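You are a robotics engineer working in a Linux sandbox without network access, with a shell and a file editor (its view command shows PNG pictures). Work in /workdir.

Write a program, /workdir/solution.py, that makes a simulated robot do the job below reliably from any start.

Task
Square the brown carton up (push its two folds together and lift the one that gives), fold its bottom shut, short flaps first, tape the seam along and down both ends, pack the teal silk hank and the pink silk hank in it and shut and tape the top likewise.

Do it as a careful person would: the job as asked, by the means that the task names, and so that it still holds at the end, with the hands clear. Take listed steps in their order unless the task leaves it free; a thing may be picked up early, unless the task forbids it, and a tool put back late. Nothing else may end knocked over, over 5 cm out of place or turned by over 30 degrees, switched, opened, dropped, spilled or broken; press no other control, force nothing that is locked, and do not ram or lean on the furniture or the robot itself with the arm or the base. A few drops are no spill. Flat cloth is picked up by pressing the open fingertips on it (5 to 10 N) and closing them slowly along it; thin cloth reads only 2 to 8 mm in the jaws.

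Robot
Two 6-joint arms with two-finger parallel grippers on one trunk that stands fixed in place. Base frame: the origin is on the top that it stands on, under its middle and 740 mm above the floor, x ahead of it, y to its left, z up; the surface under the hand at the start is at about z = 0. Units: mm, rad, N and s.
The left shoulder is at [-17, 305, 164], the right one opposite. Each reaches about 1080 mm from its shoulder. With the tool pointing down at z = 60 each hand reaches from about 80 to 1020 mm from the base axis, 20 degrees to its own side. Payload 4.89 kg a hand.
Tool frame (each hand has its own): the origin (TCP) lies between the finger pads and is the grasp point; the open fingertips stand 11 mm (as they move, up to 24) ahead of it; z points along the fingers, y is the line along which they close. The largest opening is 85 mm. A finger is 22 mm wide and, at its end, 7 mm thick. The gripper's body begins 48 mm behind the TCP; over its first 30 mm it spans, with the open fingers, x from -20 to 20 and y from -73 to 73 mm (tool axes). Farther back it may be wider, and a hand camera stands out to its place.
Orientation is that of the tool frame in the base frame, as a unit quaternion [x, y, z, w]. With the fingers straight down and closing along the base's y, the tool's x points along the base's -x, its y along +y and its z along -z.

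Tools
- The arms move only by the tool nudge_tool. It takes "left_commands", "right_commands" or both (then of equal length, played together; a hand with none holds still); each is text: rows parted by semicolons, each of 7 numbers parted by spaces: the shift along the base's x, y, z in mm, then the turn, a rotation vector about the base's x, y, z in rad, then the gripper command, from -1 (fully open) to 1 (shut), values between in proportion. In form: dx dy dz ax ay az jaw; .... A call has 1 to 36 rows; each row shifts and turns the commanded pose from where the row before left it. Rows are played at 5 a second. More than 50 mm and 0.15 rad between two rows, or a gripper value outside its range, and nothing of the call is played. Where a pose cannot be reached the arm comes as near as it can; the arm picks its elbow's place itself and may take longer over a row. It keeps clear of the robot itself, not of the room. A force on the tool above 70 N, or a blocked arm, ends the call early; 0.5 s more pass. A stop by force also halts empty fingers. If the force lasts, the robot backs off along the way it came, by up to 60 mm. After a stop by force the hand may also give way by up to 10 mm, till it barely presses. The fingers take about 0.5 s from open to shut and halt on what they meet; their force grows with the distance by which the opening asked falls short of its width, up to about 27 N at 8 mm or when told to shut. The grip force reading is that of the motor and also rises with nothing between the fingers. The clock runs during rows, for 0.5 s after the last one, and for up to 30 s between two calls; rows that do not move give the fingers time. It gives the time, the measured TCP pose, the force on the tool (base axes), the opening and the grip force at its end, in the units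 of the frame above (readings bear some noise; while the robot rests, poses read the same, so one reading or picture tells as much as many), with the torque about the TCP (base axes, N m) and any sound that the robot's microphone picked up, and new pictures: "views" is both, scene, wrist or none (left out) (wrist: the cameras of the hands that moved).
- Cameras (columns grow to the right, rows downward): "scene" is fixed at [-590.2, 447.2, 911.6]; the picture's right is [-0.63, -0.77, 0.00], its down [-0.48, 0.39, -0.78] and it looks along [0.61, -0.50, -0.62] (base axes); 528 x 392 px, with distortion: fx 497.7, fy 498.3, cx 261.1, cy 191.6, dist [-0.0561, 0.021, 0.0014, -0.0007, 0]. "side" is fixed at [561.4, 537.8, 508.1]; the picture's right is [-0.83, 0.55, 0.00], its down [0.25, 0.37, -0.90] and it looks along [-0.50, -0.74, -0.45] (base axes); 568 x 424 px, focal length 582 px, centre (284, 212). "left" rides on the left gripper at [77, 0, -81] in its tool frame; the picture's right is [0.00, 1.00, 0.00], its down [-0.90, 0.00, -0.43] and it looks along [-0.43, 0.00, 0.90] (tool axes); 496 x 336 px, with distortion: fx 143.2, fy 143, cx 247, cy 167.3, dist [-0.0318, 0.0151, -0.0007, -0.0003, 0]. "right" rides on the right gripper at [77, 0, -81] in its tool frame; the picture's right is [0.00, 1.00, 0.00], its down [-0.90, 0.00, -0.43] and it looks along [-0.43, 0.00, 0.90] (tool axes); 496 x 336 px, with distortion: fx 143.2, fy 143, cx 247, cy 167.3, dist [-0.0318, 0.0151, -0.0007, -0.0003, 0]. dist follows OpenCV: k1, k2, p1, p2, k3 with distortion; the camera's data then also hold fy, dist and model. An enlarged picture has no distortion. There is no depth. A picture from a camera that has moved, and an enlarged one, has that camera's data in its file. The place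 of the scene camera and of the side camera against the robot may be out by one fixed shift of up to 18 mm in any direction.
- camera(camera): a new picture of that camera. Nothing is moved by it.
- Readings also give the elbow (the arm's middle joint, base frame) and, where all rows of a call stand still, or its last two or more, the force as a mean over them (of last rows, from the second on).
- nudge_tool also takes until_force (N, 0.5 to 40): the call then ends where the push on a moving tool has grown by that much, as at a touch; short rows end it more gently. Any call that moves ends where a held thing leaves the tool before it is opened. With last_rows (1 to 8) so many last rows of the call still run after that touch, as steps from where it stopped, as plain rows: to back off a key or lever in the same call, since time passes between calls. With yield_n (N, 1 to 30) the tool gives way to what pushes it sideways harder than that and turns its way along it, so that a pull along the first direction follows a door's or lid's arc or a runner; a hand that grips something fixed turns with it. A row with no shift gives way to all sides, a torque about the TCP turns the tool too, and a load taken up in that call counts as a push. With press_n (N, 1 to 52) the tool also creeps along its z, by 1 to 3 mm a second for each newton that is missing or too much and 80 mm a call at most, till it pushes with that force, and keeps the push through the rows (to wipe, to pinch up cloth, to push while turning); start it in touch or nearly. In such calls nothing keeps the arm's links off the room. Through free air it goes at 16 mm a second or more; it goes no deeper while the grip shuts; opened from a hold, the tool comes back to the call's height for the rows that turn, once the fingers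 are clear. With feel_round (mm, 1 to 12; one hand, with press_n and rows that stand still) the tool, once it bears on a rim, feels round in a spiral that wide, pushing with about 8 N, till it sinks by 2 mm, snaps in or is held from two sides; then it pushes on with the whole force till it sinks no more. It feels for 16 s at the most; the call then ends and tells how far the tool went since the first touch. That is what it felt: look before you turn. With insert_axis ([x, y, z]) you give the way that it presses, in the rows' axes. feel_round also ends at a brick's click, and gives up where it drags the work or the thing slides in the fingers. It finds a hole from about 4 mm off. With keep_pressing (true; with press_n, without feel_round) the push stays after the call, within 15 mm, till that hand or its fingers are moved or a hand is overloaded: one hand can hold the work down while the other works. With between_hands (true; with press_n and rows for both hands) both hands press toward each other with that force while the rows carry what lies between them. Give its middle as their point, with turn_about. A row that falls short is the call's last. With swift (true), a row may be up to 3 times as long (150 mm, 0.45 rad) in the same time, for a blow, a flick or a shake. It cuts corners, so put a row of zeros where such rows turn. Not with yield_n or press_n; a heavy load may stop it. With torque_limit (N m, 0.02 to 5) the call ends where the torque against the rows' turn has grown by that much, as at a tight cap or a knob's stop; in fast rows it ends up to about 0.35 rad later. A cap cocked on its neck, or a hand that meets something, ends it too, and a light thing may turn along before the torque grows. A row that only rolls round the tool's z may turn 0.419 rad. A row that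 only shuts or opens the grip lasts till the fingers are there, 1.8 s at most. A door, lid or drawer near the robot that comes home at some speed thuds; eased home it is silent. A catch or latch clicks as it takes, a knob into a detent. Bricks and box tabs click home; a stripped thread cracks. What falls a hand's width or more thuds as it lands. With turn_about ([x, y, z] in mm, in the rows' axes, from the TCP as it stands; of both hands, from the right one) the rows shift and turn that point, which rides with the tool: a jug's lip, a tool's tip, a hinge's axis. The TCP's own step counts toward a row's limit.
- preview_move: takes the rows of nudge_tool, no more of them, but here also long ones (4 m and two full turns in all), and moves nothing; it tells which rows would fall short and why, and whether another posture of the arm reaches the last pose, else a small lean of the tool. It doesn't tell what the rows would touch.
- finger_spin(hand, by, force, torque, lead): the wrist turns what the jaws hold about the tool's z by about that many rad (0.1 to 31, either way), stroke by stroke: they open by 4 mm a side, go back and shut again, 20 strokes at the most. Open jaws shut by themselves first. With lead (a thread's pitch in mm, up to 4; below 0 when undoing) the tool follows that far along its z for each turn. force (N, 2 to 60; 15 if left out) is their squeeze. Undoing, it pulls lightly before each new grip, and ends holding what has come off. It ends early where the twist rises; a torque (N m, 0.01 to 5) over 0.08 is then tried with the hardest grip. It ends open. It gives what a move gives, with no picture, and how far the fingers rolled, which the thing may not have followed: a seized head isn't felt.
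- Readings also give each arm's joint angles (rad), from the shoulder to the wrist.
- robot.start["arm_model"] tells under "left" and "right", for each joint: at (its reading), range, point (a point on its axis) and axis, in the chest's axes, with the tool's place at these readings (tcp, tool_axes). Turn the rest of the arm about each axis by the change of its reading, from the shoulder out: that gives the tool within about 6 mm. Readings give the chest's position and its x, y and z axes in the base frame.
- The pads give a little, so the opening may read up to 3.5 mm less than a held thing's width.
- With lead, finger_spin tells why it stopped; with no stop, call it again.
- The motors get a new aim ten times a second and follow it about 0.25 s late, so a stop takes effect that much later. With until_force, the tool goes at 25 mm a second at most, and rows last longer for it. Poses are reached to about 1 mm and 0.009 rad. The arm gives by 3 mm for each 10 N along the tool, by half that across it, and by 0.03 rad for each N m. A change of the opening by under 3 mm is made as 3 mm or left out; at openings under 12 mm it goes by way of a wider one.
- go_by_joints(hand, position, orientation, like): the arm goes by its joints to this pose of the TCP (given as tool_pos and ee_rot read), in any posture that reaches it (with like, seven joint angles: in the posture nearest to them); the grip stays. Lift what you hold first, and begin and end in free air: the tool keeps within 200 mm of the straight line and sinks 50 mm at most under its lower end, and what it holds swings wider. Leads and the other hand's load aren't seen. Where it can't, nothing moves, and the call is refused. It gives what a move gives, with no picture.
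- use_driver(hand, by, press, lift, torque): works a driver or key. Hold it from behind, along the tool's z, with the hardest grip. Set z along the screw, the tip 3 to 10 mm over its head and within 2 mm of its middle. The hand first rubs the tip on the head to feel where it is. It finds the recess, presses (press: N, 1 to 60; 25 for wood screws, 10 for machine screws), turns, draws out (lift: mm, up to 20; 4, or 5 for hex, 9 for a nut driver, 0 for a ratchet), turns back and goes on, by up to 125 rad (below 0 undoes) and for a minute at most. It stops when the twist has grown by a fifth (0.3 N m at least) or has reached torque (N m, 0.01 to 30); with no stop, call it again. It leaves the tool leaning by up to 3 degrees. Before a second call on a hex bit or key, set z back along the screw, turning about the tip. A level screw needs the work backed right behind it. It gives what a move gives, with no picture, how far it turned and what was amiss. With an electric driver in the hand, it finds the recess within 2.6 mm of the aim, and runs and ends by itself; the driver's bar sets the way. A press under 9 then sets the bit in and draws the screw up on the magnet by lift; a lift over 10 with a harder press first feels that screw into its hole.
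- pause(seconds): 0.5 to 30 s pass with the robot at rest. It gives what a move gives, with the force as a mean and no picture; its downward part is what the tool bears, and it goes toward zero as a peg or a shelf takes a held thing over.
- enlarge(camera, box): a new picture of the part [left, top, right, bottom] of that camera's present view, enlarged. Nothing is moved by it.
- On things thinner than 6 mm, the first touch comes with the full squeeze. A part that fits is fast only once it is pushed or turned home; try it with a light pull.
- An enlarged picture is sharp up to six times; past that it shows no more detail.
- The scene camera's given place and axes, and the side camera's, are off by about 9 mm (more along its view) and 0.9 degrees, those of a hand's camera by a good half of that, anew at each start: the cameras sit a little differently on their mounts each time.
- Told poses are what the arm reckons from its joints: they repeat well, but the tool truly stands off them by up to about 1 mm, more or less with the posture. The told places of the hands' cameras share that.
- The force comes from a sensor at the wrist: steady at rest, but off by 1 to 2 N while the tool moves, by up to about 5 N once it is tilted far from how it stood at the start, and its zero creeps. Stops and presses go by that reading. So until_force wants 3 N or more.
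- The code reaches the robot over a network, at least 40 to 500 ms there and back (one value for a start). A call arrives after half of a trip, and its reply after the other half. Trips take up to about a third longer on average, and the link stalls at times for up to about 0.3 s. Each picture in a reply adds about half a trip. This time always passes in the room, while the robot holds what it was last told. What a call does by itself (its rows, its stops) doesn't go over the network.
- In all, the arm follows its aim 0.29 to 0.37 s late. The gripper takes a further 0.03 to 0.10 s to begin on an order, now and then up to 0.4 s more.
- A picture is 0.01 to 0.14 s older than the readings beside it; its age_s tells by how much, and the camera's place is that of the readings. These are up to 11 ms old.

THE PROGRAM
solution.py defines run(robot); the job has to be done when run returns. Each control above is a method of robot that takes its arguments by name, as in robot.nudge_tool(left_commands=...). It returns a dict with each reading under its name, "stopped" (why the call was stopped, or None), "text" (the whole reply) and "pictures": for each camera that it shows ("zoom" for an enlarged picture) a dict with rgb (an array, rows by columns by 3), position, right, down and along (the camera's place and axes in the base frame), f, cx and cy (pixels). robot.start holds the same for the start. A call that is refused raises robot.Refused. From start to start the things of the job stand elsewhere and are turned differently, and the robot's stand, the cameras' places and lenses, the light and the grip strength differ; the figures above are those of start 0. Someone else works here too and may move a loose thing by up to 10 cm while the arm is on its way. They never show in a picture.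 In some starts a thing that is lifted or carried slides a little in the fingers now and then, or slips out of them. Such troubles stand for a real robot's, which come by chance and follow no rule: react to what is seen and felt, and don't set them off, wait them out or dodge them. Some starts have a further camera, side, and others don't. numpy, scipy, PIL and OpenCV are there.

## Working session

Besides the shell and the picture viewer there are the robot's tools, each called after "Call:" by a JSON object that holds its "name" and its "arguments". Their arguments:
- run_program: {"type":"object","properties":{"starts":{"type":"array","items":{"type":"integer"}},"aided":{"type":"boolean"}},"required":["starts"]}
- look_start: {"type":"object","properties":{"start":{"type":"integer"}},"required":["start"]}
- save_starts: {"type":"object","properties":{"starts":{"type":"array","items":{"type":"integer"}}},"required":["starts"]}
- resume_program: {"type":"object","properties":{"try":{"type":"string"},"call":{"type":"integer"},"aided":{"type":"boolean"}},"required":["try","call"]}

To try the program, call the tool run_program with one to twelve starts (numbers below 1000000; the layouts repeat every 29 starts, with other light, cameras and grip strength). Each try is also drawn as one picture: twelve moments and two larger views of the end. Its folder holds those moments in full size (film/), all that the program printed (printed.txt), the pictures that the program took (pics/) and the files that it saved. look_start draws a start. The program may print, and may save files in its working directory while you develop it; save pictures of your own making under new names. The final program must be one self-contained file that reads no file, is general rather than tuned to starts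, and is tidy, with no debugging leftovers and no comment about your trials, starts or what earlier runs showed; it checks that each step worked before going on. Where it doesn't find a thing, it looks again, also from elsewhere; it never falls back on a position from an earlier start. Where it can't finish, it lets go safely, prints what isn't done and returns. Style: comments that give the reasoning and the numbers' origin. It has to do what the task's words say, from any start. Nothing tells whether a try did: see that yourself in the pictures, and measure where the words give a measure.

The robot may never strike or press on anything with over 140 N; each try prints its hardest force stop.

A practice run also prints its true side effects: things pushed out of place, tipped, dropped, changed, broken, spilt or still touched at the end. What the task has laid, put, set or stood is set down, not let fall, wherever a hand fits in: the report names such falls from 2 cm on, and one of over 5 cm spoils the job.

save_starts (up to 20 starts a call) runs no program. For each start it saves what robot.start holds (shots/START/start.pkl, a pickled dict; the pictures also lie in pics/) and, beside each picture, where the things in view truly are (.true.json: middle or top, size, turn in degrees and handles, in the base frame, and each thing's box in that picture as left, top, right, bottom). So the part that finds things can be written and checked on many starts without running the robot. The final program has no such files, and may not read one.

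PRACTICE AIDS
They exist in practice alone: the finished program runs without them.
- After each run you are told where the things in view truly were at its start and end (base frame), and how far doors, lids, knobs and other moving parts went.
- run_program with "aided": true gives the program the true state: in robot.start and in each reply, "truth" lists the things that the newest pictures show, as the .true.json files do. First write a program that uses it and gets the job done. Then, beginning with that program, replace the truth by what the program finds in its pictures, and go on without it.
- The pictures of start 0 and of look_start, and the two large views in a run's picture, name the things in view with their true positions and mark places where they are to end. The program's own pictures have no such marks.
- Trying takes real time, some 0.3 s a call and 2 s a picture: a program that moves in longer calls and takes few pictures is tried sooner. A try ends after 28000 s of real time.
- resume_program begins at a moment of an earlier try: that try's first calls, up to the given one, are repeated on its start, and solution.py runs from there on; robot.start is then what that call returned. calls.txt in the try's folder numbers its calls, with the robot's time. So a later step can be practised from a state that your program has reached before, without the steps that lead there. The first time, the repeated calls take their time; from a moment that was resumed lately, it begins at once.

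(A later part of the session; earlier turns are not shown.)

```bash
cd /workdir/src 2>/dev/null && cat p3_see.py
```

```text
# ----------------------------------------------------------------------------------------------
# Finding things: a model of convex parts is moved until its outline lies on the thing's outline
# ----------------------------------------------------------------------------------------------

def ramp(value, low, high):
    return np.clip((value - low) / (high - low), 0, 1)


Hues = namedtuple("Hues", "red yellow glare")


def hues(view):
    """Red over green and green over blue, as shares, so that shade does not change them; and where
    red is clipped, which happens between 225 and 255, as the exposure has it."""
    r, g, b = np.moveaxis(cv2.GaussianBlur(view.rgb.astype(np.float32), (0, 0), 0.7), 2, 0)
    white = max(np.percentile(np.maximum(r, g), 97), 225)
    return Hues((r - g) / (r + g + 10), (g - b) / (g + b + 10), ramp(r / white, 0.88, 0.95))


# Each of these gives 1 for a thing's colour and 0 for others. Red over green is about -0.17 for
# the table, 0.02 for paper, 0.13 for card, 0.5 for the gun's red and the pink hank and -0.7 for
# the teal one; green over blue is 0.1 for the table, 0.2 for card and 0.5 for the tape.
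def card_colour(hue):
    return ramp(hue.red, -0.04, 0.06)


def paper_colour(hue):
    return ramp(hue.red, -0.09, -0.02)


def gun_colour(hue):
    vivid = np.maximum(ramp(hue.red, 0.2, 0.3), ramp(hue.yellow, 0.3, 0.4))
    lit = ramp(hue.red, -0.02, 0.1) * (0.45 + 0.55 * vivid)  # with a sheen on it, tape is as pale as card
    dazzled = hue.glare * ramp(hue.red + hue.yellow, 0.05, 0.12) * (0.8 + 0.2 * ramp(hue.red, 0.15, 0.2))
    return np.maximum(lit, dazzled) * ramp(hue.yellow, -0.15, -0.05)


def handle_colour(hue):
    return ramp(hue.red - hue.yellow, 0.05, 0.18) * ramp(hue.yellow, -0.06, 0)


# A quarter of a hank is its white band, so other colours count less against it.
def teal_colour(hue):
    return 0.25 + 0.75 * ramp(-hue.red, 0.2, 0.4) * ramp(-hue.yellow, -0.15, -0.08)


def pink_colour(hue):
    return 0.25 + 0.75 * ramp(hue.red, 0.1, 0.3) * ramp(-hue.yellow, -0.04, 0.1)


def outlines(view, parts):
    """For each convex part, its corners in the picture and the order of those on its outline."""
    corners = [view.project(part) for part in parts]
    return [(c, cv2.convexHull(c.astype(np.float32), returnPoints=False)[:, 0]) for c in corners]


def silhouette(view, parts, shrink=1):
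    mask = np.zeros((view.size[1] // shrink, view.size[0] // shrink), np.uint8)
    for corners, order in outlines(view, parts):
        points = np.clip((corners[order] + 0.5) / shrink - 0.5, -1e4, 1e4)
        cv2.fillConvexPoly(mask, np.round(points * 8).astype(np.int32), 1, shift=3)
    return mask


def hidden_by(view, rods):
    """The pixels that the arms cover."""
    mask = np.zeros(view.size[::-1], np.uint8)
    ring = np.array([heading(yaw)[0] for yaw in range(0, 360, 30)])
    for point, radius in zip(*rod_points(rods, 9)):
        offset = point - view.eye
        if offset @ view.axes[:, 2] > 0 and norm(offset) > 1.3 * radius + 5:
            radius = (radius + 3) / np.sqrt(1 - ((radius + 3) / norm(offset)) ** 2)
            disc = view.project(point + radius * ring @ frame(offset, view.axes[:, 0] + 0.01).T)
            cv2.fillConvexPoly(mask, cv2.convexHull(np.clip(disc, -1e4, 1e4).astype(np.int32)), 1)
    # The camera's own gripper is too near for that. Its links and palm lie within 78 of the
    # tool's axis and over 24 behind the TCP, in a plane 20 toward the camera.
    eye, rays = (view.eye - view.pose.p) @ view.pose.R, view.rays(view.pixels) @ view.pose.R
    crossing = eye + rays * (20 - eye[0]) / np.minimum(rays[..., :1], -1e-3)
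    return (mask > 0) | (crossing[..., 2] < -24) & (abs(crossing[..., 1]) < 78)


def behind(carton, points, eye):
    """Which points the standing carton's walls hide from the eye."""
    rise = np.maximum(top_of(carton) - points[:, 2:], 0) / (eye[2] - points[:, 2:])
    rays = points + np.linspace(0, 1, 20)[:, None, None] * np.minimum(rise, 1) * (eye - points)
    inside = (abs((rays - carton.place.c) @ np.transpose(carton.place.axes)) < (HALF_LENGTH, HALF_WIDTH)).all(2)
    return inside.any(0) & ~inside.all(0)


def on_table(points):
    return ((points[..., :2] > TABLE_MIN + 8) & (points[..., :2] < TABLE_MAX - 8)).all(-1)


class Sight:
    """What one view says about one thing: 1 where it shows the thing's colour, -1 where it shows
    another, and 0 where it cannot tell because an arm is in the way or the background looks alike."""

    def __init__(self, view, colour, lookalikes=(), carton=None):
        self.view, self.carton = view, carton
        ground = view.at_height(view.pixels, 0)
        backed = on_table(ground)
        if colour not in (card_colour, paper_colour):  # vivid things stand out from the wall, too
            backed |= ground[..., 0] > TABLE_MAX[0] - 9
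        self.known = backed & ~view.hidden & (silhouette(view, lookalikes) == 0)
        self.score = ((2 * colour(hues(view)) - 1) * self.known).astype(np.float32)
        width, height = view.size[0] // 2, view.size[1] // 2
        self.coarse = cv2.resize(self.score[:2 * height, :2 * width], (width, height), interpolation=cv2.INTER_AREA)

    def edges(self, parts, reach):
        """Points on the model's outline, as (corner, next corner, share between them), their outward
        normals, and how many pixels out the thing's edge lies (nan if there is none in reach)."""
        spots, normals, first, everything = [], [], 0, []
        for corners, order in outlines(self.view, parts):
            for i, j in zip(order, np.roll(order, -1)):
                span = corners[j] - corners[i]
                count = min(int(norm(span) / 5 + 0.7), 150)
                spots += [(first + i, first + j, (k + 0.5) / count) for k in range(count)]
                normals += [vec(span[1], -span[0]) / (norm(span) + 1e-9)] * count
            first += len(corners)
            everything.append(corners)
        spots, normals = np.reshape(spots, (-1, 3)), np.reshape(normals, (-1, 2))
        points = on_outline(np.vstack(everything), spots)
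        keep = ((sample(silhouette(self.view, parts), points + 2.5 * normals) < 0.3)
                & (sample(self.known, points + 3 * normals) > 0.9) & (sample(self.known, points - 3 * normals) > 0.9))
        if self.carton:
            keep &= ~behind(self.carton, on_outline(np.vstack(parts), spots), self.view.eye)
        spots, normals, points = spots[keep], normals[keep], points[keep]
        steps = np.arange(-reach, reach + 0.1, 0.25)
        rise = 0
        for gap in (0.7, 2.0):
            inner, outer = (sample(self.score, points[:, None] + (steps + side)[:, None] * normals[:, None])
                            for side in (-gap, gap))
            rise = rise + (inner - outer) * (outer != 0) * (inner != 0)
        best = np.argmax(rise - 0.5 * abs(steps) / reach, axis=1)
        return spots, normals, np.where(rise[np.arange(len(best)), best] > 1.0, steps[best], np.nan)

    def vote(self, points):
        return sample(self.score, self.view.project(points))


def on_outline(corners, spots):
    i, j, share = spots[:, 0].astype(int), spots[:, 1].astype(int), spots[:, 2:]
    return corners[i] * (1 - share) + corners[j] * share


def sample(image, pixels):
    return map_coordinates(image, [pixels[..., 1], pixels[..., 0]], float, order=1)


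def coverage(sights, parts):
    return sum(float((silhouette(sight.view, parts, 2) * sight.coarse).sum()) for sight in sights)


def settle(sights, model, numbers, steps):
    """Shifts and turns the model by ever smaller steps for as long as it covers more of the colour."""
    best = coverage(sights, model(numbers))
    for step in steps:
        moved = True
        while moved:
            moved = False
            for change in np.vstack([np.eye(3), -np.eye(3)]) * step * vec(1, 1, 0.5):
                trial = np.r_[numbers[:3] + change, numbers[3:]]
                score = coverage(sights, model(trial))
                if score > best and on_table(trial):
                    best, numbers, moved = score, trial, True
    return best, numbers


Fit = namedtuple("Fit", "numbers share snug doubt merit")


def fit_outline(sights, model, numbers, spread):
    """Gauss-Newton on the outline. numbers are x, y, yaw and then the model's own, which are known
    beforehand within spread. Tells what share of the outline lies within 6 mm of an edge and what
    share snugly on one, the doubt left in the place (mm, a degree counting as two), and a merit by
    which rival fits are compared: first whether it is believable at all, and then what it covers."""
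    before, trust = numbers, np.r_[1e-5, 1e-5, 1e-5, 4 / np.square(spread)]
    for reach in (16, 10, 7, 5, 4, 3, 3):
        parts = model(numbers)
        shapes = [np.vstack(parts)] + [np.vstack(model(numbers + 0.1 * change)) for change in np.eye(len(numbers))]
        normal, pull = np.diag(trust), trust * (before - numbers)
        for sight in sights:
            spots, normals, offset = sight.edges(parts, reach)
            seen = np.isfinite(offset)
            out = np.array([(on_outline(sight.view.project(shape), spots) * normals).sum(1) for shape in shapes])
            slope = (out[1:] - out[0])[:, seen] / 0.1
            weighted = slope / (1 + (offset[seen] * 4 / reach) ** 2)
            normal, pull = normal + weighted @ slope.T, pull + weighted @ offset[seen]
        numbers = numbers + np.linalg.solve(normal, pull)
    parts = model(numbers)
    offsets = np.concatenate([sight.edges(parts, max(3, 6 * sight.view.focal[0] / norm(parts[0].mean(0) - sight.view.eye)))[2]
                              for sight in sights])
    share, snug = (count.sum() / max(len(offsets), 12) for count in (np.isfinite(offsets), abs(offsets) < 2))
    doubt = norm(np.sqrt(np.diag(np.linalg.inv(normal))[:3]) * vec(1, 1, 2))
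    believable = share > 0.55 and doubt < 5 and on_table(numbers)
    return Fit(numbers, share, snug, doubt, (believable, coverage(sights, parts) * (1 + snug)))


def over_table(heights):
    """A grid of points over the whole table."""
    return np.stack(np.meshgrid(*[np.arange(low, high, 8.0) for low, high in zip(TABLE_MIN, TABLE_MAX)], heights), axis=-1)


def likely_spots(sights, height, size):
    """The three spots of the table over which the views agree best on seeing the colour."""
    points = over_table([height])[:, :, 0]
    votes = np.array([sight.vote(points) for sight in sights])
    votes = cv2.GaussianBlur(np.maximum(votes.sum(0), 0) / np.maximum((votes != 0).sum(0), 1), (0, 0), size / 24)
    spots = []
    for _ in range(3):
        spots.append(points.reshape(-1, 3)[votes.argmax()])
        votes[np.linalg.norm(points - spots[-1], axis=2) < size] = -1
    return spots


# ---- The things' models, about their own middle on the table

HALF_LENGTH, HALF_WIDTH, WALL, BOARD, FLAP = 114, 79, 91, 4, 76  # the carton, from outside


def block(x, y, z):
    return np.array([(a, b, c) for a in x for b in y for c in z], float)


def prism(corners, low, high):
    return np.array([(x, y, z) for x, y in corners for z in (low, high)], float)


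def drum(radius, low, high):
    return prism([radius * heading(yaw)[0][:2] for yaw in range(0, 360, 15)], low, high)


def leaflet_parts():
    """A sheet on a card of 428 x 306 that leans back by 30 degrees."""
    return [block((-214, 214), (0, 3), (0, 306)) @ turn(X, -30.3).T + vec(0, -98.5, 1)]


def hank_parts(height, pitch, flatness):
    """130 long and oval: 54 by 42 where it lies flat, and the other way round on its edge."""
    corners = np.array([(s * x, (24 + flatness) * k * cos(a), (24 - flatness) * k * sin(a))
                        for s in (-1, 1) for x, k in ((42, 1), (56, 0.8), (65, 0.4)) for a in range(0, 360, 30)])
    return [corners @ about(1, np.radians(pitch)).T + height * Z]


def gun_axes(yaw, pitch=0, roll=0):
    """x points toward the nose, and z out of the roll's hub."""
    return about(2, np.radians(yaw)) @ about(1, np.radians(pitch)) @ about(0, np.radians(roll))


# From the roll's middle. The steel plate mirrors whatever is round it, so it is no part of the outline.
HANDLE = vec(-123.5, -26, 0)
GUN_PARTS = [drum(53.8, -23, 25),
             HANDLE + np.vstack([block((-65.5, 65.5), (-y, y), (-z, z)) for y, z in ((11, 11), (5, 17))])]
HUBS = [drum(36, 25, 25), drum(36, -23, -23)]
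PLATE = prism(((-75, 16), (32, 16), (110, -55), (103, -66), (-75, -42)), -29, -27)
NOSE = prism(((48, 25), (93, -66), (104, -72), (116, -59)), -23, 25)  # the tape on its way to the roller


def gun_parts(height=29, pitch=0, roll=0):
    """The roll of tape and the handle, about the roll's middle."""
    return [part @ gun_axes(0, pitch, roll).T + height * Z for part in GUN_PARTS]


def flat_parts():
    """The flat carton, about the middle of the wall that lies underneath."""
    return [np.vstack([block((-108, 261), (-121, 121), (1, 9)), block((40,), (-121, 121), (12,))])]


def tube_parts(angle):
    """The opened carton on its side, with the end walls at this angle."""
    corners = block((-HALF_LENGTH, HALF_LENGTH), (-121.5, 121.5), (-HALF_WIDTH, HALF_WIDTH))
    return [corners @ np.array([X, Y, (cos(angle), 0, sin(angle))]) + HALF_WIDTH * sin(angle) * Z]


def box_parts(top, angle=90, long_left=90, long_right=90, short_near=90, short_far=90):
    """The standing carton with the flaps at its upper end folded in by these angles."""
    parts = [block((-HALF_LENGTH, HALF_LENGTH), (-HALF_WIDTH, HALF_WIDTH), (0, top - 3))]
    for inward, hinge, half, fold in ((-Y, vec(0, 77, top - 2), 108, long_left), (Y, vec(0, -77, top - 2), 108, long_right),
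                                      (X, vec(-112, 0, top - 6), 73, short_near), (-X, vec(112, 0, top - 6), 73, short_far)):
        axes = np.array([sin(fold) * inward + cos(fold) * Z, (inward[1], inward[0], 0), sin(fold) * Z - cos(fold) * inward])
        parts.append(hinge + block((0, FLAP), (-half, half), (-2, 2)) @ axes)
    return [part @ np.array([X, (cos(angle), sin(angle), 0), Z]) for part in parts]


def on_end_parts():
    """The carton standing on an end wall, its open flaps toward +x."""
    return [block((-47.5, 121.5), (-HALF_WIDTH, HALF_WIDTH), (0, 2 * HALF_LENGTH))]


# own: the model's own numbers and spread: how well they are known; period: the turn that leaves its outline the same.
Model = namedtuple("Model", "parts colour own spread period", defaults=((), (), 180))
Thing = namedtuple("Thing", "place model own")


def placed(model):
    return lambda numbers: [part @ about(2, np.radians(numbers[2])).T + level(numbers) for part in model.parts(*numbers[3:])]


def parts_of(thing):
    return placed(thing.model)(np.r_[thing.place.c[:2], thing.place.yaw, thing.own])


def hollow(carton):
    """The open carton's flaps and four walls as convex parts."""
    box, *flaps = parts_of(carton)
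    ends = box.reshape(2, 2, 2, 3)
    return flaps + [np.vstack([*wall, *(wall + 0.02 * (opposite - wall))])
                    for pair in (ends, ends.swapaxes(0, 1)) for wall, opposite in (pair, pair[::-1])]


def top_of(thing):
    return np.vstack(parts_of(thing))[:, 2].max()


def locate(sights, model, guess, anywhere=True):
    """The best fit of the model: at the guess if it fits there, else near it, else anywhere."""
    shape, numbers = placed(model), np.r_[guess.c[:2], guess.yaw, model.own]
    if model is FALLEN_GUN:
        return fit_outline(sights, shape, fallen_gun(sights), model.spread)
    fits = []
    for steps in ((), (40, 20, 10, 5)):
        fits.append(fit_outline(sights, shape, settle(sights, shape, numbers, steps)[1], model.spread))
        if not anywhere or fits[-1].snug > 0.85 and fits[-1].doubt < 3:
            return fits[-1]
    corners = np.vstack(model.parts(*model.own))
    starts = [np.r_[spot[:2], guess.yaw + yaw, model.own]
              for spot in likely_spots(sights, corners[:, 2].mean(), np.ptp(corners[:, 1]))
              for yaw in np.arange(10, model.period, 20) - model.period / 2]
    starts.sort(key=lambda numbers: -coverage(sights, shape(numbers)))
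    settled = sorted((settle(sights, shape, numbers, (32, 16, 8, 4)) for numbers in starts[:5]), key=lambda s: -s[0])
    fits += [fit_outline(sights, shape, numbers, model.spread) for _, numbers in settled[:2]]
    return max(fits, key=lambda fit: fit.merit)


def fallen_gun(sights):
    """A fallen gun may lie any way up, and its outline alone does not tell its two sides apart.
    So lines that are red in most views are tried as its handle, with the roll all round either
    end, and the gun is painted into the views and moved until the colours agree best."""
    reds = [Sight(sight.view, handle_colour) for sight in sights]
    layers = [(sight.view, red.coarse, np.minimum(sight.coarse, -red.coarse), np.minimum(-sight.coarse, 0))
              for sight, red in zip(sights, reds)]
    walls = faces_of(parts_of(sights[0].carton))[0]

    def likeness(middle, axes):
        parts = roll, handle, hub, back_hub, plate, nose = [middle + (part - HANDLE) @ axes.T
                                                            for part in (*GUN_PARTS, *HUBS, PLATE, NOSE)]
        corners = np.vstack(parts)  # none of them can lie under the table, behind the wall or in the carton
        total = 100 * min(0, 6 + min(corners[:, 2].min(), TABLE_MAX[0] - corners[:, 0].max(),
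                                     (corners @ walls[:, :3].T + walls[:, 3]).max(1).min()))
        for view, red, orange, steel in layers:
            coats = [(handle, red), (nose, np.maximum(orange, -0.3)), (roll, orange)]
            from_hub = (view.eye - middle) @ axes[:, 2] > 0
            painted = np.zeros_like(red)
            for part, colour in [(plate, steel), *coats, (hub, red)] if from_hub else [*coats, (back_hub, red), (plate, steel)]:
                cv2.copyTo(colour, silhouette(view, [part], 2), painted)
            total += painted.sum() * (900 / view.focal[0]) ** 2 / len(layers)  # about mm^2
        return total

    def refined(pose):
        best = likeness(*pose)
        for step in (20, 10, 5, 2.5):
            moved = True
            while moved:
                moved = False
                for axis, pivot in product((X, Y, Z, -X, -Y, -Z), (None, 0 * X, -HANDLE)):
                    middle, axes = pose
                    turned = axes if pivot is None else axes @ turn(axis, step if axis[0] else step / 2)
                    trial = middle + (step * axis if pivot is None else (axes - turned) @ pivot), turned
                    score = likeness(*trial)
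                    if score > best:
                        best, pose, moved = score, trial, True
        return best, pose

    def votes(points):
        return sum(np.maximum(red.vote(points), 0) for red in reds)

    points = over_table(np.arange(12, 300, 12.0)).reshape(-1, 3)
    points = points[np.argsort(-votes(points))[:500]]
    poses, yaws = [], range(0, 360, 8)
    for pitch in range(0, 81, 10):
        lines = np.array([np.outer(range(-48, 49, 12), gun_axes(yaw, pitch)[:, 0]) for yaw in yaws])
        spot, way = divmod(votes(points[:, None, None] + lines).sum(2).argmax(), len(yaws))
        poses += [(points[spot], gun_axes(yaws[way], pitch + end, roll)) for end in (0, 180) for roll in range(0, 360, 30)]
    poses.sort(key=lambda pose: -likeness(*pose))
    middle, axes = max(map(refined, poses[:8]), key=lambda entry: entry[0])[1]
    (x, y, height), (yaw, pitch, roll) = middle - axes @ HANDLE, Rotation.from_matrix(axes).as_euler("ZYX", degrees=True)
    return vec(x, y, yaw, height, pitch, roll)


def standing(top, long, short):
    return Model(lambda *own: box_parts(top, *own), card_colour, (90, long, long, short, short), (3, 8, 8, 8, 8))


LEAFLET = Model(leaflet_parts, paper_colour)
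GUN = Model(gun_parts, gun_colour, period=360)
FALLEN_GUN = GUN._replace(own=(29, 0, 0), spread=(5, 3, 5))
# A hank lies flat; once it has fallen it may also lie on the other one, lean on a wall or hang in the flaps.
HANKS = {name: [Model(hank_parts, colour, (*lie, 1), (10, 5, 2)) for lie in ((27, 0), (70, 0), (55, 35), (55, -35), (150, 0))]
         for name, colour in (("teal hank", teal_colour), ("pink hank", pink_colour))}
FLAT = Model(flat_parts, card_colour)
TUBE = Model(tube_parts, card_colour, (81,), (6,))
ON_END = Model(on_end_parts, card_colour)

# One end of the standing carton: its height once shut, and its shapes on the way there. A crease
# keeps about 0.6 of what it was bent beyond 13 degrees, which gives the angles that flaps rest at.
End = namedtuple("End", "top open short_in long_in shut")
BOTTOM, TOP = [End(top, *(standing(top, *folds) for folds in ((splay, 0), (splay, 88), (46, 88), (90, 90))))
               for top, splay in ((169, 0), (95, -33))]
UPRIGHT = standing(TOP.top, 0, 0)


# ---- The gun in the hand

# The gun's own axes: x toward the nose, z along the roller (up, as it lies), from the roller's middle.
ROLL = vec(-104.2, 59.2, 0)
RING = ROLL + 26 * Z + 36.5 * np.array([heading(yaw)[0] for yaw in range(0, 360, 4)])  # the roll's black core
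GUN_GRIP = vec(-200, 33.3, 2, 38)  # the TCP on the handle, and the fingers' lean toward the nose


def dark_lines(view):
    red = cv2.GaussianBlur(np.log(view.rgb[..., 0] + np.float32(8)), (0, 0), 0.6)
    return np.minimum(cv2.morphologyEx(red, cv2.MORPH_BLACKHAT, np.ones((7, 7), np.uint8)), 0.8)


def grip_on_gun(view):
    """Where the fingers hold the gun now, as in GUN_GRIP. Between the flat pads it can slide two
    ways and pivot; all three show in the ellipse that the roll's black core makes in the picture."""
    lines = dark_lines(view)

    def lightness(grip, image):
        return -sample(image, view.project(view.pose.p + (RING - grip[:3]) @ leaning(X, grip[3], X) @ view.pose.R.T)).mean()

    blurred = [cv2.GaussianBlur(lines, (0, 0), size) for size in (3, 1.5, 0.7)]
    starts = [GUN_GRIP + (along, 0, up, pivot) for along in range(-24, 25, 8) for up in range(-16, 17, 8)
              for pivot in range(-24, 25, 4)]
    fits = []
    for grip in sorted(starts, key=lambda grip: lightness(grip, blurred[0]))[:3]:
        for image in blurred:
            fit = minimize(lightness, grip, image, "Nelder-Mead", tol=0.02, bounds=GUN_GRIP[:, None] + np.outer((35, 8, 25, 30), (-1, 1)),
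                           options={"initial_simplex": grip + np.vstack([np.zeros(4), 2 * np.eye(4)])})
            grip = fit.x
        fits.append(fit)
    best = min(fits, key=lambda fit: fit.fun)
    if best.fun > -0.15:
        raise Trouble("the gun sits badly in the fingers")
    return best.x


# ---- Laid tape

def taped_share(view, start, stop, across):
    """What share of a line on the carton has tape on it and 10 mm to either side. Tape is more
    vivid than the card beside it, in the light as in the shade."""
    line = np.linspace(start, stop, 16)[:, None]
    vivid = cv2.GaussianBlur(sum(hues(view)[:2]), (0, 0), 1.5)
    left, right, beside = (np.median(sample(vivid, view.project(line + np.outer(offsets, across))), axis=1)
                           for offsets in (range(4, 15), range(-14, -3), (*range(-60, -44), *range(45, 61))))
    print('     vivid', (np.minimum(left, right) - beside).round(2).tolist()[::3])
    return np.mean(np.minimum(left, right) - beside > 0.05)
```

```bash
cd /workdir/src && cat p4_cell.py p2_cam.py; cat mk fin show vw.py replay.py off.py sv.py ed.py
```

```text
# ----------------------------------------------------------------------------------------------
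# Looking and getting about
# ----------------------------------------------------------------------------------------------

HIGH = 330  # the TCP crosses the table at this height, with the fingertips 40 over the leaflet
REST = {"left": Pose(vec(370, 290, 380), frame(-Z, -X), 85), "right": Pose(vec(500, -380, 380), frame(-Z, -X), 85)}
ASIDE = Pose(vec(400, 560, 460), frame(-Z, -X), 85)  # the left hand, when the right one needs the whole table


def other(hand):
    return HANDS[hand == "left"]


def along(places, count=6):
    """Places spaced out along a way."""
    return [a.toward(b, k) for a, b in zip(places, places[1:]) for k in np.linspace(0, 1, count + 1)]


class Workplace:
    """Knows where the things are, looks for them and brings the hands to them."""

    def __init__(self, robot):
        self.robot = robot
        self.arms = Arms(robot)
        self.mounts = {hand: np.zeros(6) for hand in HANDS}
        self.things = {}
        self.home = {}  # where each thing lay when a hand first went for it
        self.fallen = set()  # things that slipped out of a hand and have not been laid down since
        self.board = []  # the board under the hanks, which has the carton's colour
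        self.just_seen = None  # the thing that was measured last, as long as no hand has gone to it
        self.missed_at = None  # where a look from close by last failed to find its thing

    def at(self, name):
        return self.things[name].place

    def clutter(self, *names):
        return [part for name in names for part in parts_of(self.things[name])]

    def expect(self, name, place=None, model=None):
        thing = self.things[name]
        self.things[name] = Thing(place or thing.place, *((model, model.own) if model else thing[1:]))

    # ---- Getting about

    def over(self, left=None, right=None, height=HIGH):
        """Brings hands to poses by way of the given height."""
        arms = self.arms
        goals = {hand: pose for hand, pose in zip(HANDS, (left, right)) if pose}
        risen, above = ({hand: poses[hand].at_height(max(height, poses[hand].p[2])) for hand in goals}
                        for poses in (arms.told, goals))
        arms.queue(**risen, step=40)
        for hand in goals:
            if min(room(hand, arms.by_joints(hand, risen[hand], above[hand], k)) for k in (0.2, 0.35, 0.5, 0.65, 0.8)) < 0:
                above[hand] = [REST[hand].open(goals[hand].w), above[hand]]
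        arms.travel(**above)
        if any(pose.p[2] < height for pose in goals.values()):
            arms.move(**goals, rest=1)

    def obstacles(self, hand):
        return np.vstack([FIXTURES, self.arms.rods(other(hand))])

    def roomiest(self, hand, choices, poses, clutter=(), enough=35):
        """The first of the choices whose poses leave the arm enough room (mm), else the one with most.
        The clutter (convex parts) is light and gives way: 8 mm to it are enough, and it may be brushed."""
        obstacles, solids = self.obstacles(hand), faces_of(clutter)
        most, best = 0, None
        for choice in choices:
            least = enough
            for pose in poses(choice):
                least = min(least, room(hand, pose, obstacles) if pose else 0)
                if least > most:
                    gap = solid_gap(arm_rods(hand, inverse(hand, pose), pose.w)[4:], solids)
                    least = min(least, enough - 8 + gap)
                if least <= most:
                    break
            else:
                most, best = least, choice
            if most == enough:
                break
        if best is None:
            raise Trouble(f"the {hand} hand has no room to work")
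        return best

    def vantage(self, hand, target, eye, obstacles):
        """A roomy pose from which the camera sees the target, as near to eye as may be."""
        now, best = inverse(hand, self.arms.told[hand]), (-np.inf, REST[hand])
        for shift in [0 * X] + [size * heading(yaw)[0] for size in (70, 140, 220, 300) for yaw in range(0, 360, 45)]:
            sight = unit(target - eye - shift)
            for side in range(0, 360, 30):
                R = frame(sight, heading(side)[0])
                pose = Pose(eye + shift - R @ CAMERA_AT, R, 85)
                q = inverse(hand, pose)
                if q is None or pose.p[2] < HIGH - 30:
                    continue
                score = -norm(shift) / 4 - (0 if now is None else 4 * abs(q - now).max())
                if score > best[0]:
                    line = np.r_[target, eye + shift + 150 * sight, 0][None]
                    clear = rod_gap(line, np.vstack([obstacles, arm_rods(hand, q, 85)[:5]]))
                    score += 3 * min(0, room(hand, pose, obstacles) - 45) + min(0, clear - 60)
                    best = max(best, (score, pose), key=lambda entry: entry[0])
        return best[1]

    def go_and_see(self, hand, target, eye):
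        rods = arm_rods(other(hand), inverse(other(hand), REST[other(hand)]), 85)
        self.over(**{**REST, hand: self.vantage(hand, target, eye, np.vstack([FIXTURES, rods]))})

    # ---- Looking

    def view(self, hand, target=None, radius=0):
        """A hand camera's whole picture, or the enlarged part that shows so much round a target."""
        pose = self.arms.pose(hand)
        if target is None:
            picture = self.robot.camera(camera=hand)["pictures"][hand]
        else:
            whole = self.robot.start["pictures"][hand]
            size = vec(*whole["rgb"].shape[1::-1])
            x, y, z = (target - pose.p - pose.R @ CAMERA_AT) @ pose.R @ CAMERA_AXES
            scale = whole["f"] / max(z, 20)
            half = size * min(scale * radius / size[1], 0.5)
            middle = np.clip(size / 2 + scale * vec(x, y), half, size - half)
            box = [int(v) for v in (*(middle - half), *(middle + half))]
            picture = self.robot.enlarge(camera=hand, box=box)["pictures"]["zoom"]
        view = View(picture, hand, pose)
        view.correct(self.mounts[hand])
        view.hidden = hidden_by(view, np.vstack([self.arms.rods(hand) for hand in HANDS]))
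        return view

    def view_of(self, name, hand):
        corners = np.vstack(parts_of(self.things[name]))
        middle = (corners.min(0) + corners.max(0)) / 2
        return self.view(hand, middle, np.linalg.norm(corners - middle, axis=1).max() + 60)

    def sweep(self):
        """Views of the whole table, from six poses a hand that differ in place, roll and lean."""
        views = []
        for spot, side, lean in (((420, -380, 380), 180, 20), ((380, -330, 450), 150, -30), ((350, -420, 370), 90, 0),
                                 ((330, -350, 420), 40, -10), ((330, -330, 400), -105, -10), ((380, -400, 360), 180, -10)):
            side = heading(side)[0]
            right = Pose(vec(*spot), leaning(-side, lean, side), 85)
            self.over(Pose(MIRROR @ right.p - 170 * Y, MIRROR @ right.R @ MIRROR, 85), right, 360)
            views += [self.view(hand) for hand in HANDS]
        return views

    def two_views(self, name, veer=0):
        """One view from nearly straight above, which shows the whole plan, and a slanting one for the heights."""
        c, top = self.at(name).c, top_of(self.things[name])
        if name == "leaflet":  # where it is parked, only its right end has table behind it
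            c = vec(c[0], min(c[1], 200), 0)
        target, height = c + top / 2 * Z, max(430, top + 230)
        eyes = [c + turn(Z, veer) @ eye for eye in (vec(-20, 60, height), vec(-100, -280, 430))]
        if c[0] > 330 and abs(c[1]) < 180:  # in easy reach of both arms
            left = self.vantage("left", target, eyes[0], FIXTURES)
            rods = arm_rods("left", inverse("left", left), 85)
            self.over(left, self.vantage("right", target, eyes[1], np.vstack([FIXTURES, rods])))
            return [self.view_of(name, hand) for hand in HANDS]
        hand, views = HANDS[int(c[1] < -330)], []
        for eye in (c + height * Z, c + turn(Z, veer) @ unit(vec(330, 0, 0) - c) * 250 + 430 * Z):
            self.go_and_see(hand, target, eye)
            views.append(self.view_of(name, hand))
        return views

    def find(self, name, views, models, anywhere=True):
        """The thing as the views show it, in the shape that fits best, or None."""
        lookalikes, carton = [], self.things.get("carton")
        if name == "carton":
            lookalikes, carton = self.board + self.clutter("leaflet", "gun"), None
        sights = [Sight(view, models[0].colour, lookalikes, carton) for view in views]
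        fit, model = max(((locate(sights, model, self.at(name), anywhere), model) for model in models),
                         key=lambda entry: entry[0].merit)
        if fit.merit[0]:
            return Thing(Place(level(fit.numbers), fit.numbers[2]), model, fit.numbers[3:])
        return None

    def look(self, name, *models):
        """Measures a thing that may have any of these shapes. If it is not where it should be, it
        is looked for from another side, and then all over the table."""
        if self.just_seen == name and self.things[name].model in models:
            return self.things[name]
        views = self.two_views(name)
        thing = self.find(name, views, models) or self.find(name, views + self.two_views(name, -60), models)
        if not thing or not thing.place.near(self.at(name), 70, 181):
            thing = thing or self.find(name, self.sweep(), models)
            if not thing:
                self.fallen.add(name)  # so that it is searched for in any posture
                raise Trouble(f"the {name} is nowhere to be seen")
            self.things[name] = thing
            thing = self.find(name, self.two_views(name), models) or thing
        self.things[name], self.just_seen = thing, name
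        return thing

    def search(self, name, *models):
        """Measures a thing that has fallen. It may have bounced far or lie behind the carton, so
        it is viewed from four sides: first with all that is round it, and then closely."""
        self.just_seen = None
        for radius in (420, 220):
            c = np.clip(self.at(name).c, (150, -650, 0), (620, 300, 0))
            hand, views = HANDS[int(c[1] < -200)], []
            for side in range(45, 405, 90):
                self.go_and_see(hand, self.at(name).c + 60 * Z, c + 140 * heading(side)[0] + 480 * Z)
                views.append(self.view(hand, self.at(name).c + 60 * Z, radius))
            thing = self.find(name, views, models) or self.find(name, views + self.sweep(), models)
            if not thing:
                raise Trouble(f"the {name} is nowhere to be seen")
            self.things[name] = thing
        return thing

    def approach(self, name, left, right, height, cameras=HANDS, slack=15):
        """Brings the hands close to a thing and makes sure that nobody has moved it meanwhile. A view
        from so near can mislead, so it is overruled once a look from above has contradicted it."""
        self.just_seen, (place, model, own) = None, self.things[name]
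        self.over(left, right, height)
        thing = self.find(name, [self.view_of(name, hand) for hand in cameras], [model._replace(own=own)], False)
        if not (thing and thing.place.near(place, slack, 6)) and not (self.missed_at and self.missed_at.near(place, 5, 3)):
            self.missed_at = place
            raise Trouble(f"the {name} has moved")
        self.home.setdefault(name, place)

    def press_down(self, hand, pose, more):
        """Lowers the fingertips until they touch, about at pose, and then by more (2 to 3 N a mm).
        Returns the height that keeps this push."""
        arms = self.arms
        arms.move(**{hand: pose.by(9 * Z)}, step=20)
        if arms.move(**{hand: pose.by(-12 * Z)}, step=2, until_force=5):
            raise Trouble("the fingers met nothing")
        arms.move(**{hand: pose.at_height(arms.told[hand].p[2] - more)}, rest=1)
        return arms.told[hand].p[2]


# ----------------------------------------------------------------------------------------------
# The hand cameras
# ----------------------------------------------------------------------------------------------

# Where a camera is meant to sit in its tool's frame, and its right, down and viewing axes.
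CAMERA_AT = vec(77, 0, -81)
CAMERA_AXES = np.column_stack([Y, unit(vec(-0.9, 0, -0.43)), unit(vec(-0.43, 0, 0.9))])


class View:
    """A picture without lens distortion, and the place of the camera that took it."""

    def __init__(self, picture, hand, pose):
        self.hand, self.pose = hand, pose
        self.focal = vec(picture["f"], picture.get("fy", picture["f"]))
        self.centre = vec(picture["cx"], picture["cy"]) - 0.5  # OpenCV counts from a pixel's middle
        self.rgb = np.ascontiguousarray(picture["rgb"])
        self.size = self.rgb.shape[1::-1]
        if picture.get("dist") is not None:
            K = np.array([[self.focal[0], 0, self.centre[0]], [0, self.focal[1], self.centre[1]], [0, 0, 1]])
            maps = cv2.initUndistortRectifyMap(K, np.array(picture["dist"], float), None, K, self.size, cv2.CV_32F)
            self.rgb = cv2.remap(self.rgb, *maps, cv2.INTER_CUBIC, borderMode=cv2.BORDER_REPLICATE)
        self.told_eye = np.array(picture["position"], float)
        self.told_axes = np.column_stack([picture[name] for name in ("right", "down", "along")])
        self.correct(np.zeros(6))

    def correct(self, mount):
        """Allows for a camera that is shifted (mm) and turned (degrees) on its mount."""
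        self.eye = self.told_eye + self.told_axes @ mount[:3]
        self.axes = self.told_axes @ Rotation.from_rotvec(np.radians(mount[3:])).as_matrix()

    @property
    def pixels(self):
        return np.dstack(np.meshgrid(*map(range, self.size)))

    def project(self, points):
        local = (np.asarray(points) - self.eye) @ self.axes
        return self.centre + self.focal * local[..., :2] / np.maximum(local[..., 2:], 5.0)

    def rays(self, pixels):
        flat = (np.asarray(pixels, float) - self.centre) / self.focal
        rays = flat @ self.axes[:, :2].T + self.axes[:, 2]
        return rays / np.linalg.norm(rays, axis=-1, keepdims=True)

    def at_height(self, pixels, z):
        rays = self.rays(pixels)
        return self.eye + rays * (z - self.eye[2]) / np.minimum(rays[..., 2:], -1e-3)


def matched_corners(views):
    """Pairs of views, with the pixels at which both show the same details."""
    sift = cv2.SIFT_create(contrastThreshold=0.015)
    found = []
    for view in views:
        grey = cv2.createCLAHE(2.0, (4, 4)).apply(cv2.cvtColor(view.rgb, cv2.COLOR_RGB2GRAY))
        keys, marks = sift.detectAndCompute(grey, None)
        found.append((view, np.array([key.pt for key in keys]) - 0.25, marks))
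    pairs = []
    for i, (a, pixels_a, marks_a) in enumerate(found):
        for b, pixels_b, marks_b in found[:i]:
            good = [(best.queryIdx, best.trainIdx) for best, second in cv2.BFMatcher().knnMatch(marks_a, marks_b, k=2)
                    if best.distance < 0.8 * second.distance]
            if good:
                in_a, in_b = np.transpose(good)
                pairs.append((a, pixels_a[in_a], b, pixels_b[in_b]))
    return pairs


def ray_misses(a, pixels_a, b, pixels_b):
    """By how many pixels two views' rays to the same details miss each other, and how far off they meet."""
    rays_a, rays_b, base = a.rays(pixels_a), b.rays(pixels_b), b.eye - a.eye
    plane_a, plane_b, cross = np.cross(base, rays_a), np.cross(base, rays_b), np.cross(rays_a, rays_b)
    miss = cross @ base / np.sqrt((plane_a ** 2).sum(1) + (plane_b ** 2).sum(1))
    depth = np.minimum((plane_a * cross).sum(1), (plane_b * cross).sum(1)) / ((cross ** 2).sum(1) + 1e-12)
    return miss * a.focal[0], depth


def camera_mounts(views):
    """How each hand camera really sits on its mount (stated: about 5 mm and 0.5 degrees off, more
    along its view). Only with the right mounts do all views' rays to one detail meet."""
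    pairs = matched_corners(views)
    spread, mounts = np.tile([4, 4, 8, 0.5, 0.5, 0.5], 2), np.zeros(12)

    def misses(mounts, pairs):
        for view in views:
            view.correct(mounts.reshape(2, 6)[HANDS.index(view.hand)])
        return [ray_misses(*pair) for pair in pairs]

    for gate, noise in ((8, 1.0), (2, 0.4), (1, 0.2)):  # pixels; wrong matches are weeded out by stages
        kept = []
        for (a, in_a, b, in_b), (miss, depth) in zip(pairs, misses(mounts, pairs)):
            good = (abs(miss) < gate) & (depth > 170)  # anything nearer is the hand itself
            if good.sum() >= 4:
                kept.append((a, in_a[good], b, in_b[good]))
        if len(kept) < len(views):
            raise Trouble("the hand cameras show too little to be measured in")
        mounts = least_squares(lambda m: np.concatenate([miss for miss, _ in misses(m, kept)] + [0.1 * m / spread]),
                               mounts, loss="cauchy", f_scale=noise, x_scale=spread).x
    misses(mounts, [])
    return dict(zip(HANDS, mounts.reshape(2, 6)))
#!/bin/bash
# ./mk [run state]
cd /workdir/src; cat p?_*.py dev.py dev2.py > ../solution.py
[ -n "$1" ] && echo "STATE=$(cat $(ls -d ../runs/$1* | head -1)/state_$2.txt)" >> ../solution.py
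cat e.py >> ../solution.py; python3 -m py_compile ../solution.py
#!/bin/bash
cd /workdir/src; cat p?_*.py | grep -v "print('  " > ../solution.py; python3 -m py_compile ../solution.py; wc -l ../solution.py
#!/bin/bash
cd /workdir; n=${1:-$(ls runs | sort -V | tail -1 | cut -c1-3)}
for d in runs/$n*; do echo "== $d"; grep -v '^ *$' $d/printed.txt | cut -c1-${W:-170} | sed -z -E 's/\n([0-9]+:[a-z<])/ \1/g; s/([0-9]+):[a-z_<>]+#/\1#/g'; done; date +%T
exec(open('/workdir/src/off.py').read())
for d,name,calls,ms,anywhere,get in finds(sys.argv[1]):
    if calls[-1]==int(sys.argv[2]):
        j,vs,models,T=get(); FITS.clear(); r=j.find(name,vs,models,anywhere); print(verdict(name,T)[0]); print([(f.numbers.round().tolist(),round(f.share,2),round(f.merit[1])) for f,m in FITS])
        f,m=max(FITS,key=lambda e:e[0].merit); vs=vs[:4]; S=[Sight(v,models[0].colour) for v in vs]
        k=float(sys.argv[3]) if len(sys.argv)>3 else .7
        save([cv2.resize(i,None,fx=k,fy=k,interpolation=cv2.INTER_AREA) for i in [overlay(v,placed(m)(f.numbers),s) for v,s in zip(vs,S)]+[np.dstack([(s.score*127+128).astype(np.uint8)]*3) for s in S]],len(vs))
exec(open('/workdir/src/off.py').read())
from collections import defaultdict
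S=defaultdict(list); N=defaultdict(list); rng=np.random.default_rng(0)
for d,name,calls,ms,anywhere,get in finds(sys.argv[1]):
    if len(calls)>2 and calls[0]>10 or len(sys.argv)>2 and sys.argv[2] not in name: continue
    j,vs,models,T=get(); FITS.clear(); t=time.time(); r=j.find(name,vs,models,anywhere); text,f,err=verdict(name,T)
    key=(text.split()[0],anywhere); S[key].append((f.share,f.doubt,abs(err[:2]).max(),abs(err[2]),time.time()-t))
    if r is None or abs(err).max()>6: print(d,calls[-2:],anywhere,'NONE' if r is None else '',text)
    if not anywhere:
        p=j.at(name)
        for k in range(4):
            q=Place(p.c+rng.uniform(30,90)*heading(rng.uniform(0,360))[0],p.yaw+rng.uniform(-5,5)); j.expect(name,q); FITS.clear(); r=j.find(name,vs,models,False)
            N[key].append(bool(r and r.place.near(q,15,6)))
for k,v in sorted(S.items()): v=np.array(v); print(k,len(v),'share',v[:,0].min().round(2),np.median(v[:,0]).round(2),'max doubt,err,yaw,time',v[:,1:].max(0),'missed moves',sum(N[k]),len(N[k]))
import glob,json,sys,time,os
from PIL import Image
for f in ('p1_base','p2_cam','p3_see','p4_cell','p5_job'):
    if os.path.exists(f'/workdir/src/{f}.py'): exec(open(f'/workdir/src/{f}.py').read())
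np.set_printoptions(suppress=True, precision=2, linewidth=200)
def load(f):
    f=f[:-4]; j=json.load(open(f+'.json')); j['rgb']=np.array(Image.open(f+'.png')); h=j['hand']; r=j['read']
    v=View(j,h,Pose(np.array(r[h+'_tool_pos']),Rotation.from_quat(r[h+'_ee_rot']).as_matrix(),r[h+'_gripper_width']))
    v.truth={t['name']:t for t in j['truth'] or []}; v.read=r; v.name=f
    v.hidden=hidden_by(v,np.vstack([arm_rods(k,np.delete(r[k+'_joint angles'],2),min(85,r[k+'_gripper_width'])) for k in HANDS])); v.call=j['call']; return v
def ortho(v,o,a,b,ra,rb,s=3,grid=20):
    u=np.arange(ra[0],ra[1],1/s); w=np.arange(rb[1],rb[0],-1/s)
    m=v.project(np.array(o)+u[None,:,None]*np.array(a)+w[:,None,None]*np.array(b)).astype(np.float32)
    im=cv2.remap(v.rgb,m[...,0],m[...,1],cv2.INTER_LINEAR); ov=im.copy()
    if grid:
        for t in range(int(np.ceil(ra[0]/grid))*grid,ra[1],grid):
            x=int((t-ra[0])*s); cv2.line(ov,(x,0),(x,im.shape[0]),(255,255,255),1); [cv2.putText(i,str(t),(x+2,12),0,0.4,(255,255,0)) for i in(im,ov)]
        for t in range(int(np.ceil(rb[0]/grid))*grid,rb[1],grid):
            y=int((rb[1]-t)*s); cv2.line(ov,(0,y),(im.shape[1],y),(255,255,255),1); [cv2.putText(i,str(t),(2,y-2),0,0.4,(255,255,0)) for i in(im,ov)]
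    return cv2.addWeighted(im,0.7,ov,0.3,0)
def save(ims,n=3,f='/tmp/m.png'):
    w=max(i.shape[1] for i in ims);h=max(i.shape[0] for i in ims); n=min(n,len(ims)); W=np.zeros((h*((len(ims)+n-1)//n),w*n,3),np.uint8)
    for k,i in enumerate(ims): W[h*(k//n):h*(k//n)+i.shape[0],w*(k%n):w*(k%n)+i.shape[1]]=i
    Image.fromarray(W).save(f)
sys.path.insert(0,'/workdir/dev'); from lay import layout
import pickle as _pickle
def flaps(T=None):
    return ' '.join('%s=%d'%(''.join(w[0] for w in n[13:].split()).replace('f','F',n.startswith('brown carton front')),round(t['now'])) for n,t in sorted(T.items()) if 'now' in t and abs(t['now'])>1.5 and abs(t['now']-90)>1.5 and n[13:] not in('back wall','right wall'))
exec(open('/workdir/src/dev2.py').read().split('#HOOKS')[0])
def finds(run):
    for d in sorted(glob.glob('/workdir/runs/'+run)):
        for name,calls,models,anywhere,st in _pickle.load(open(d+'/finds.pkl','rb')):
            def get(name=name,calls=calls,models=models,st=st,d=d,anywhere=anywhere):
                j=Job.__new__(Job); restore(j,st); vs=[load(glob.glob(d+'/v%03d_*.png'%c)[0]) for c in calls]; T={}
                for v in vs: v.correct(j.mounts[v.hand]); T.update(v.truth)
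                return j,vs,[MODELS[m] if anywhere else MODELS[m]._replace(own=np.r_[o,0,0][:3] if 'hank' in m else o) for m,o in models],T
            yield d.split('/')[-1],name,calls,[m for m,_ in models],anywhere,get
def overlay(v,parts,sight=None,reach=5):
    im=v.rgb.copy()
    if sight is not None: im[~sight.known]=im[~sight.known]*.6+(0,0,50)
    for c,o in outlines(v,parts): cv2.polylines(im,[np.clip(c[o]*8,-1e5,1e5).astype(np.int32)],True,(255,255,255),1,cv2.LINE_AA,3)
    return im
def raw(f):
    j=json.load(open(f[:-4]+'.json')); j['rgb']=np.array(Image.open(f).convert('RGB'))
    R=Rotation.from_matrix(np.column_stack([j[k] for k in('right','down','along')])@CAMERA_AXES.T).as_matrix()
    return j,Pose(np.array(j['position'])-R@CAMERA_AT,R,85)
def raw_sweep(d):
    fs=[f for f in sorted(glob.glob(d+'/pics/*.png')) if f.endswith(('left.png','right.png')) and '/000' not in f][:12]; vs=[]
    for a,b in zip(fs[::2],fs[1::2]):
        js=[raw(a),raw(b)]; rods=np.vstack([arm_rods(h,inverse(h,p),85) for h,(j,p) in zip(HANDS,js)])
        for h,(j,p) in zip(HANDS,js):
            v=View(j,h,p); v.hidden=hidden_by(v,rods); vs.append(v)
    return vs
exec(open('/workdir/src/off.py').read())
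for d in sorted(glob.glob('/workdir/runs/'+sys.argv[1])):
    vs=raw_sweep(d); j=Job.__new__(Job); j.things={}; j.board=[]; j.sweep=lambda:vs; out=[]
    def find(name,views,models,anywhere=True):
        FITS.clear(); r=Job.find(j,name,views,models,anywhere); f=FITS[0][0]
        out.append('%s%s %.2f/%.2f d%.1f%s'%(name[0],f.numbers[:3].round().astype(int).tolist(),f.share,f.snug,f.doubt,'' if r else ' NONE')); return r or j.things[name]
    j.find=find; j.survey(); print(d[-8:],*out)
if len(sys.argv)>2:
    ims=[]
    for v in vs[3::2][:3]:
        s=Sight(v,gun_colour); ims+=[overlay(v,parts_of(j.things['gun']),s)]
    for v in vs[3::2][:3]:
        s=Sight(v,gun_colour); ims+=[np.dstack([(s.score*127+128).astype(np.uint8)]*3)]
    save(ims)
def ed(f,*prs):
    s=open('/workdir/src/'+f).read()
    for a,b in zip(prs[::2],prs[1::2]):
        assert s.count(a)==1,(s.count(a),a); s=s.replace(a,b)
    open('/workdir/src/'+f,'w').write(s)
def between(f,a,b,new):
    s=open('/workdir/src/'+f).read(); i=s.index(a); j=s.index(b,i+1) if b else len(s)
    open('/workdir/src/'+f,'w').write(s[:i]+new+s[j:])
```

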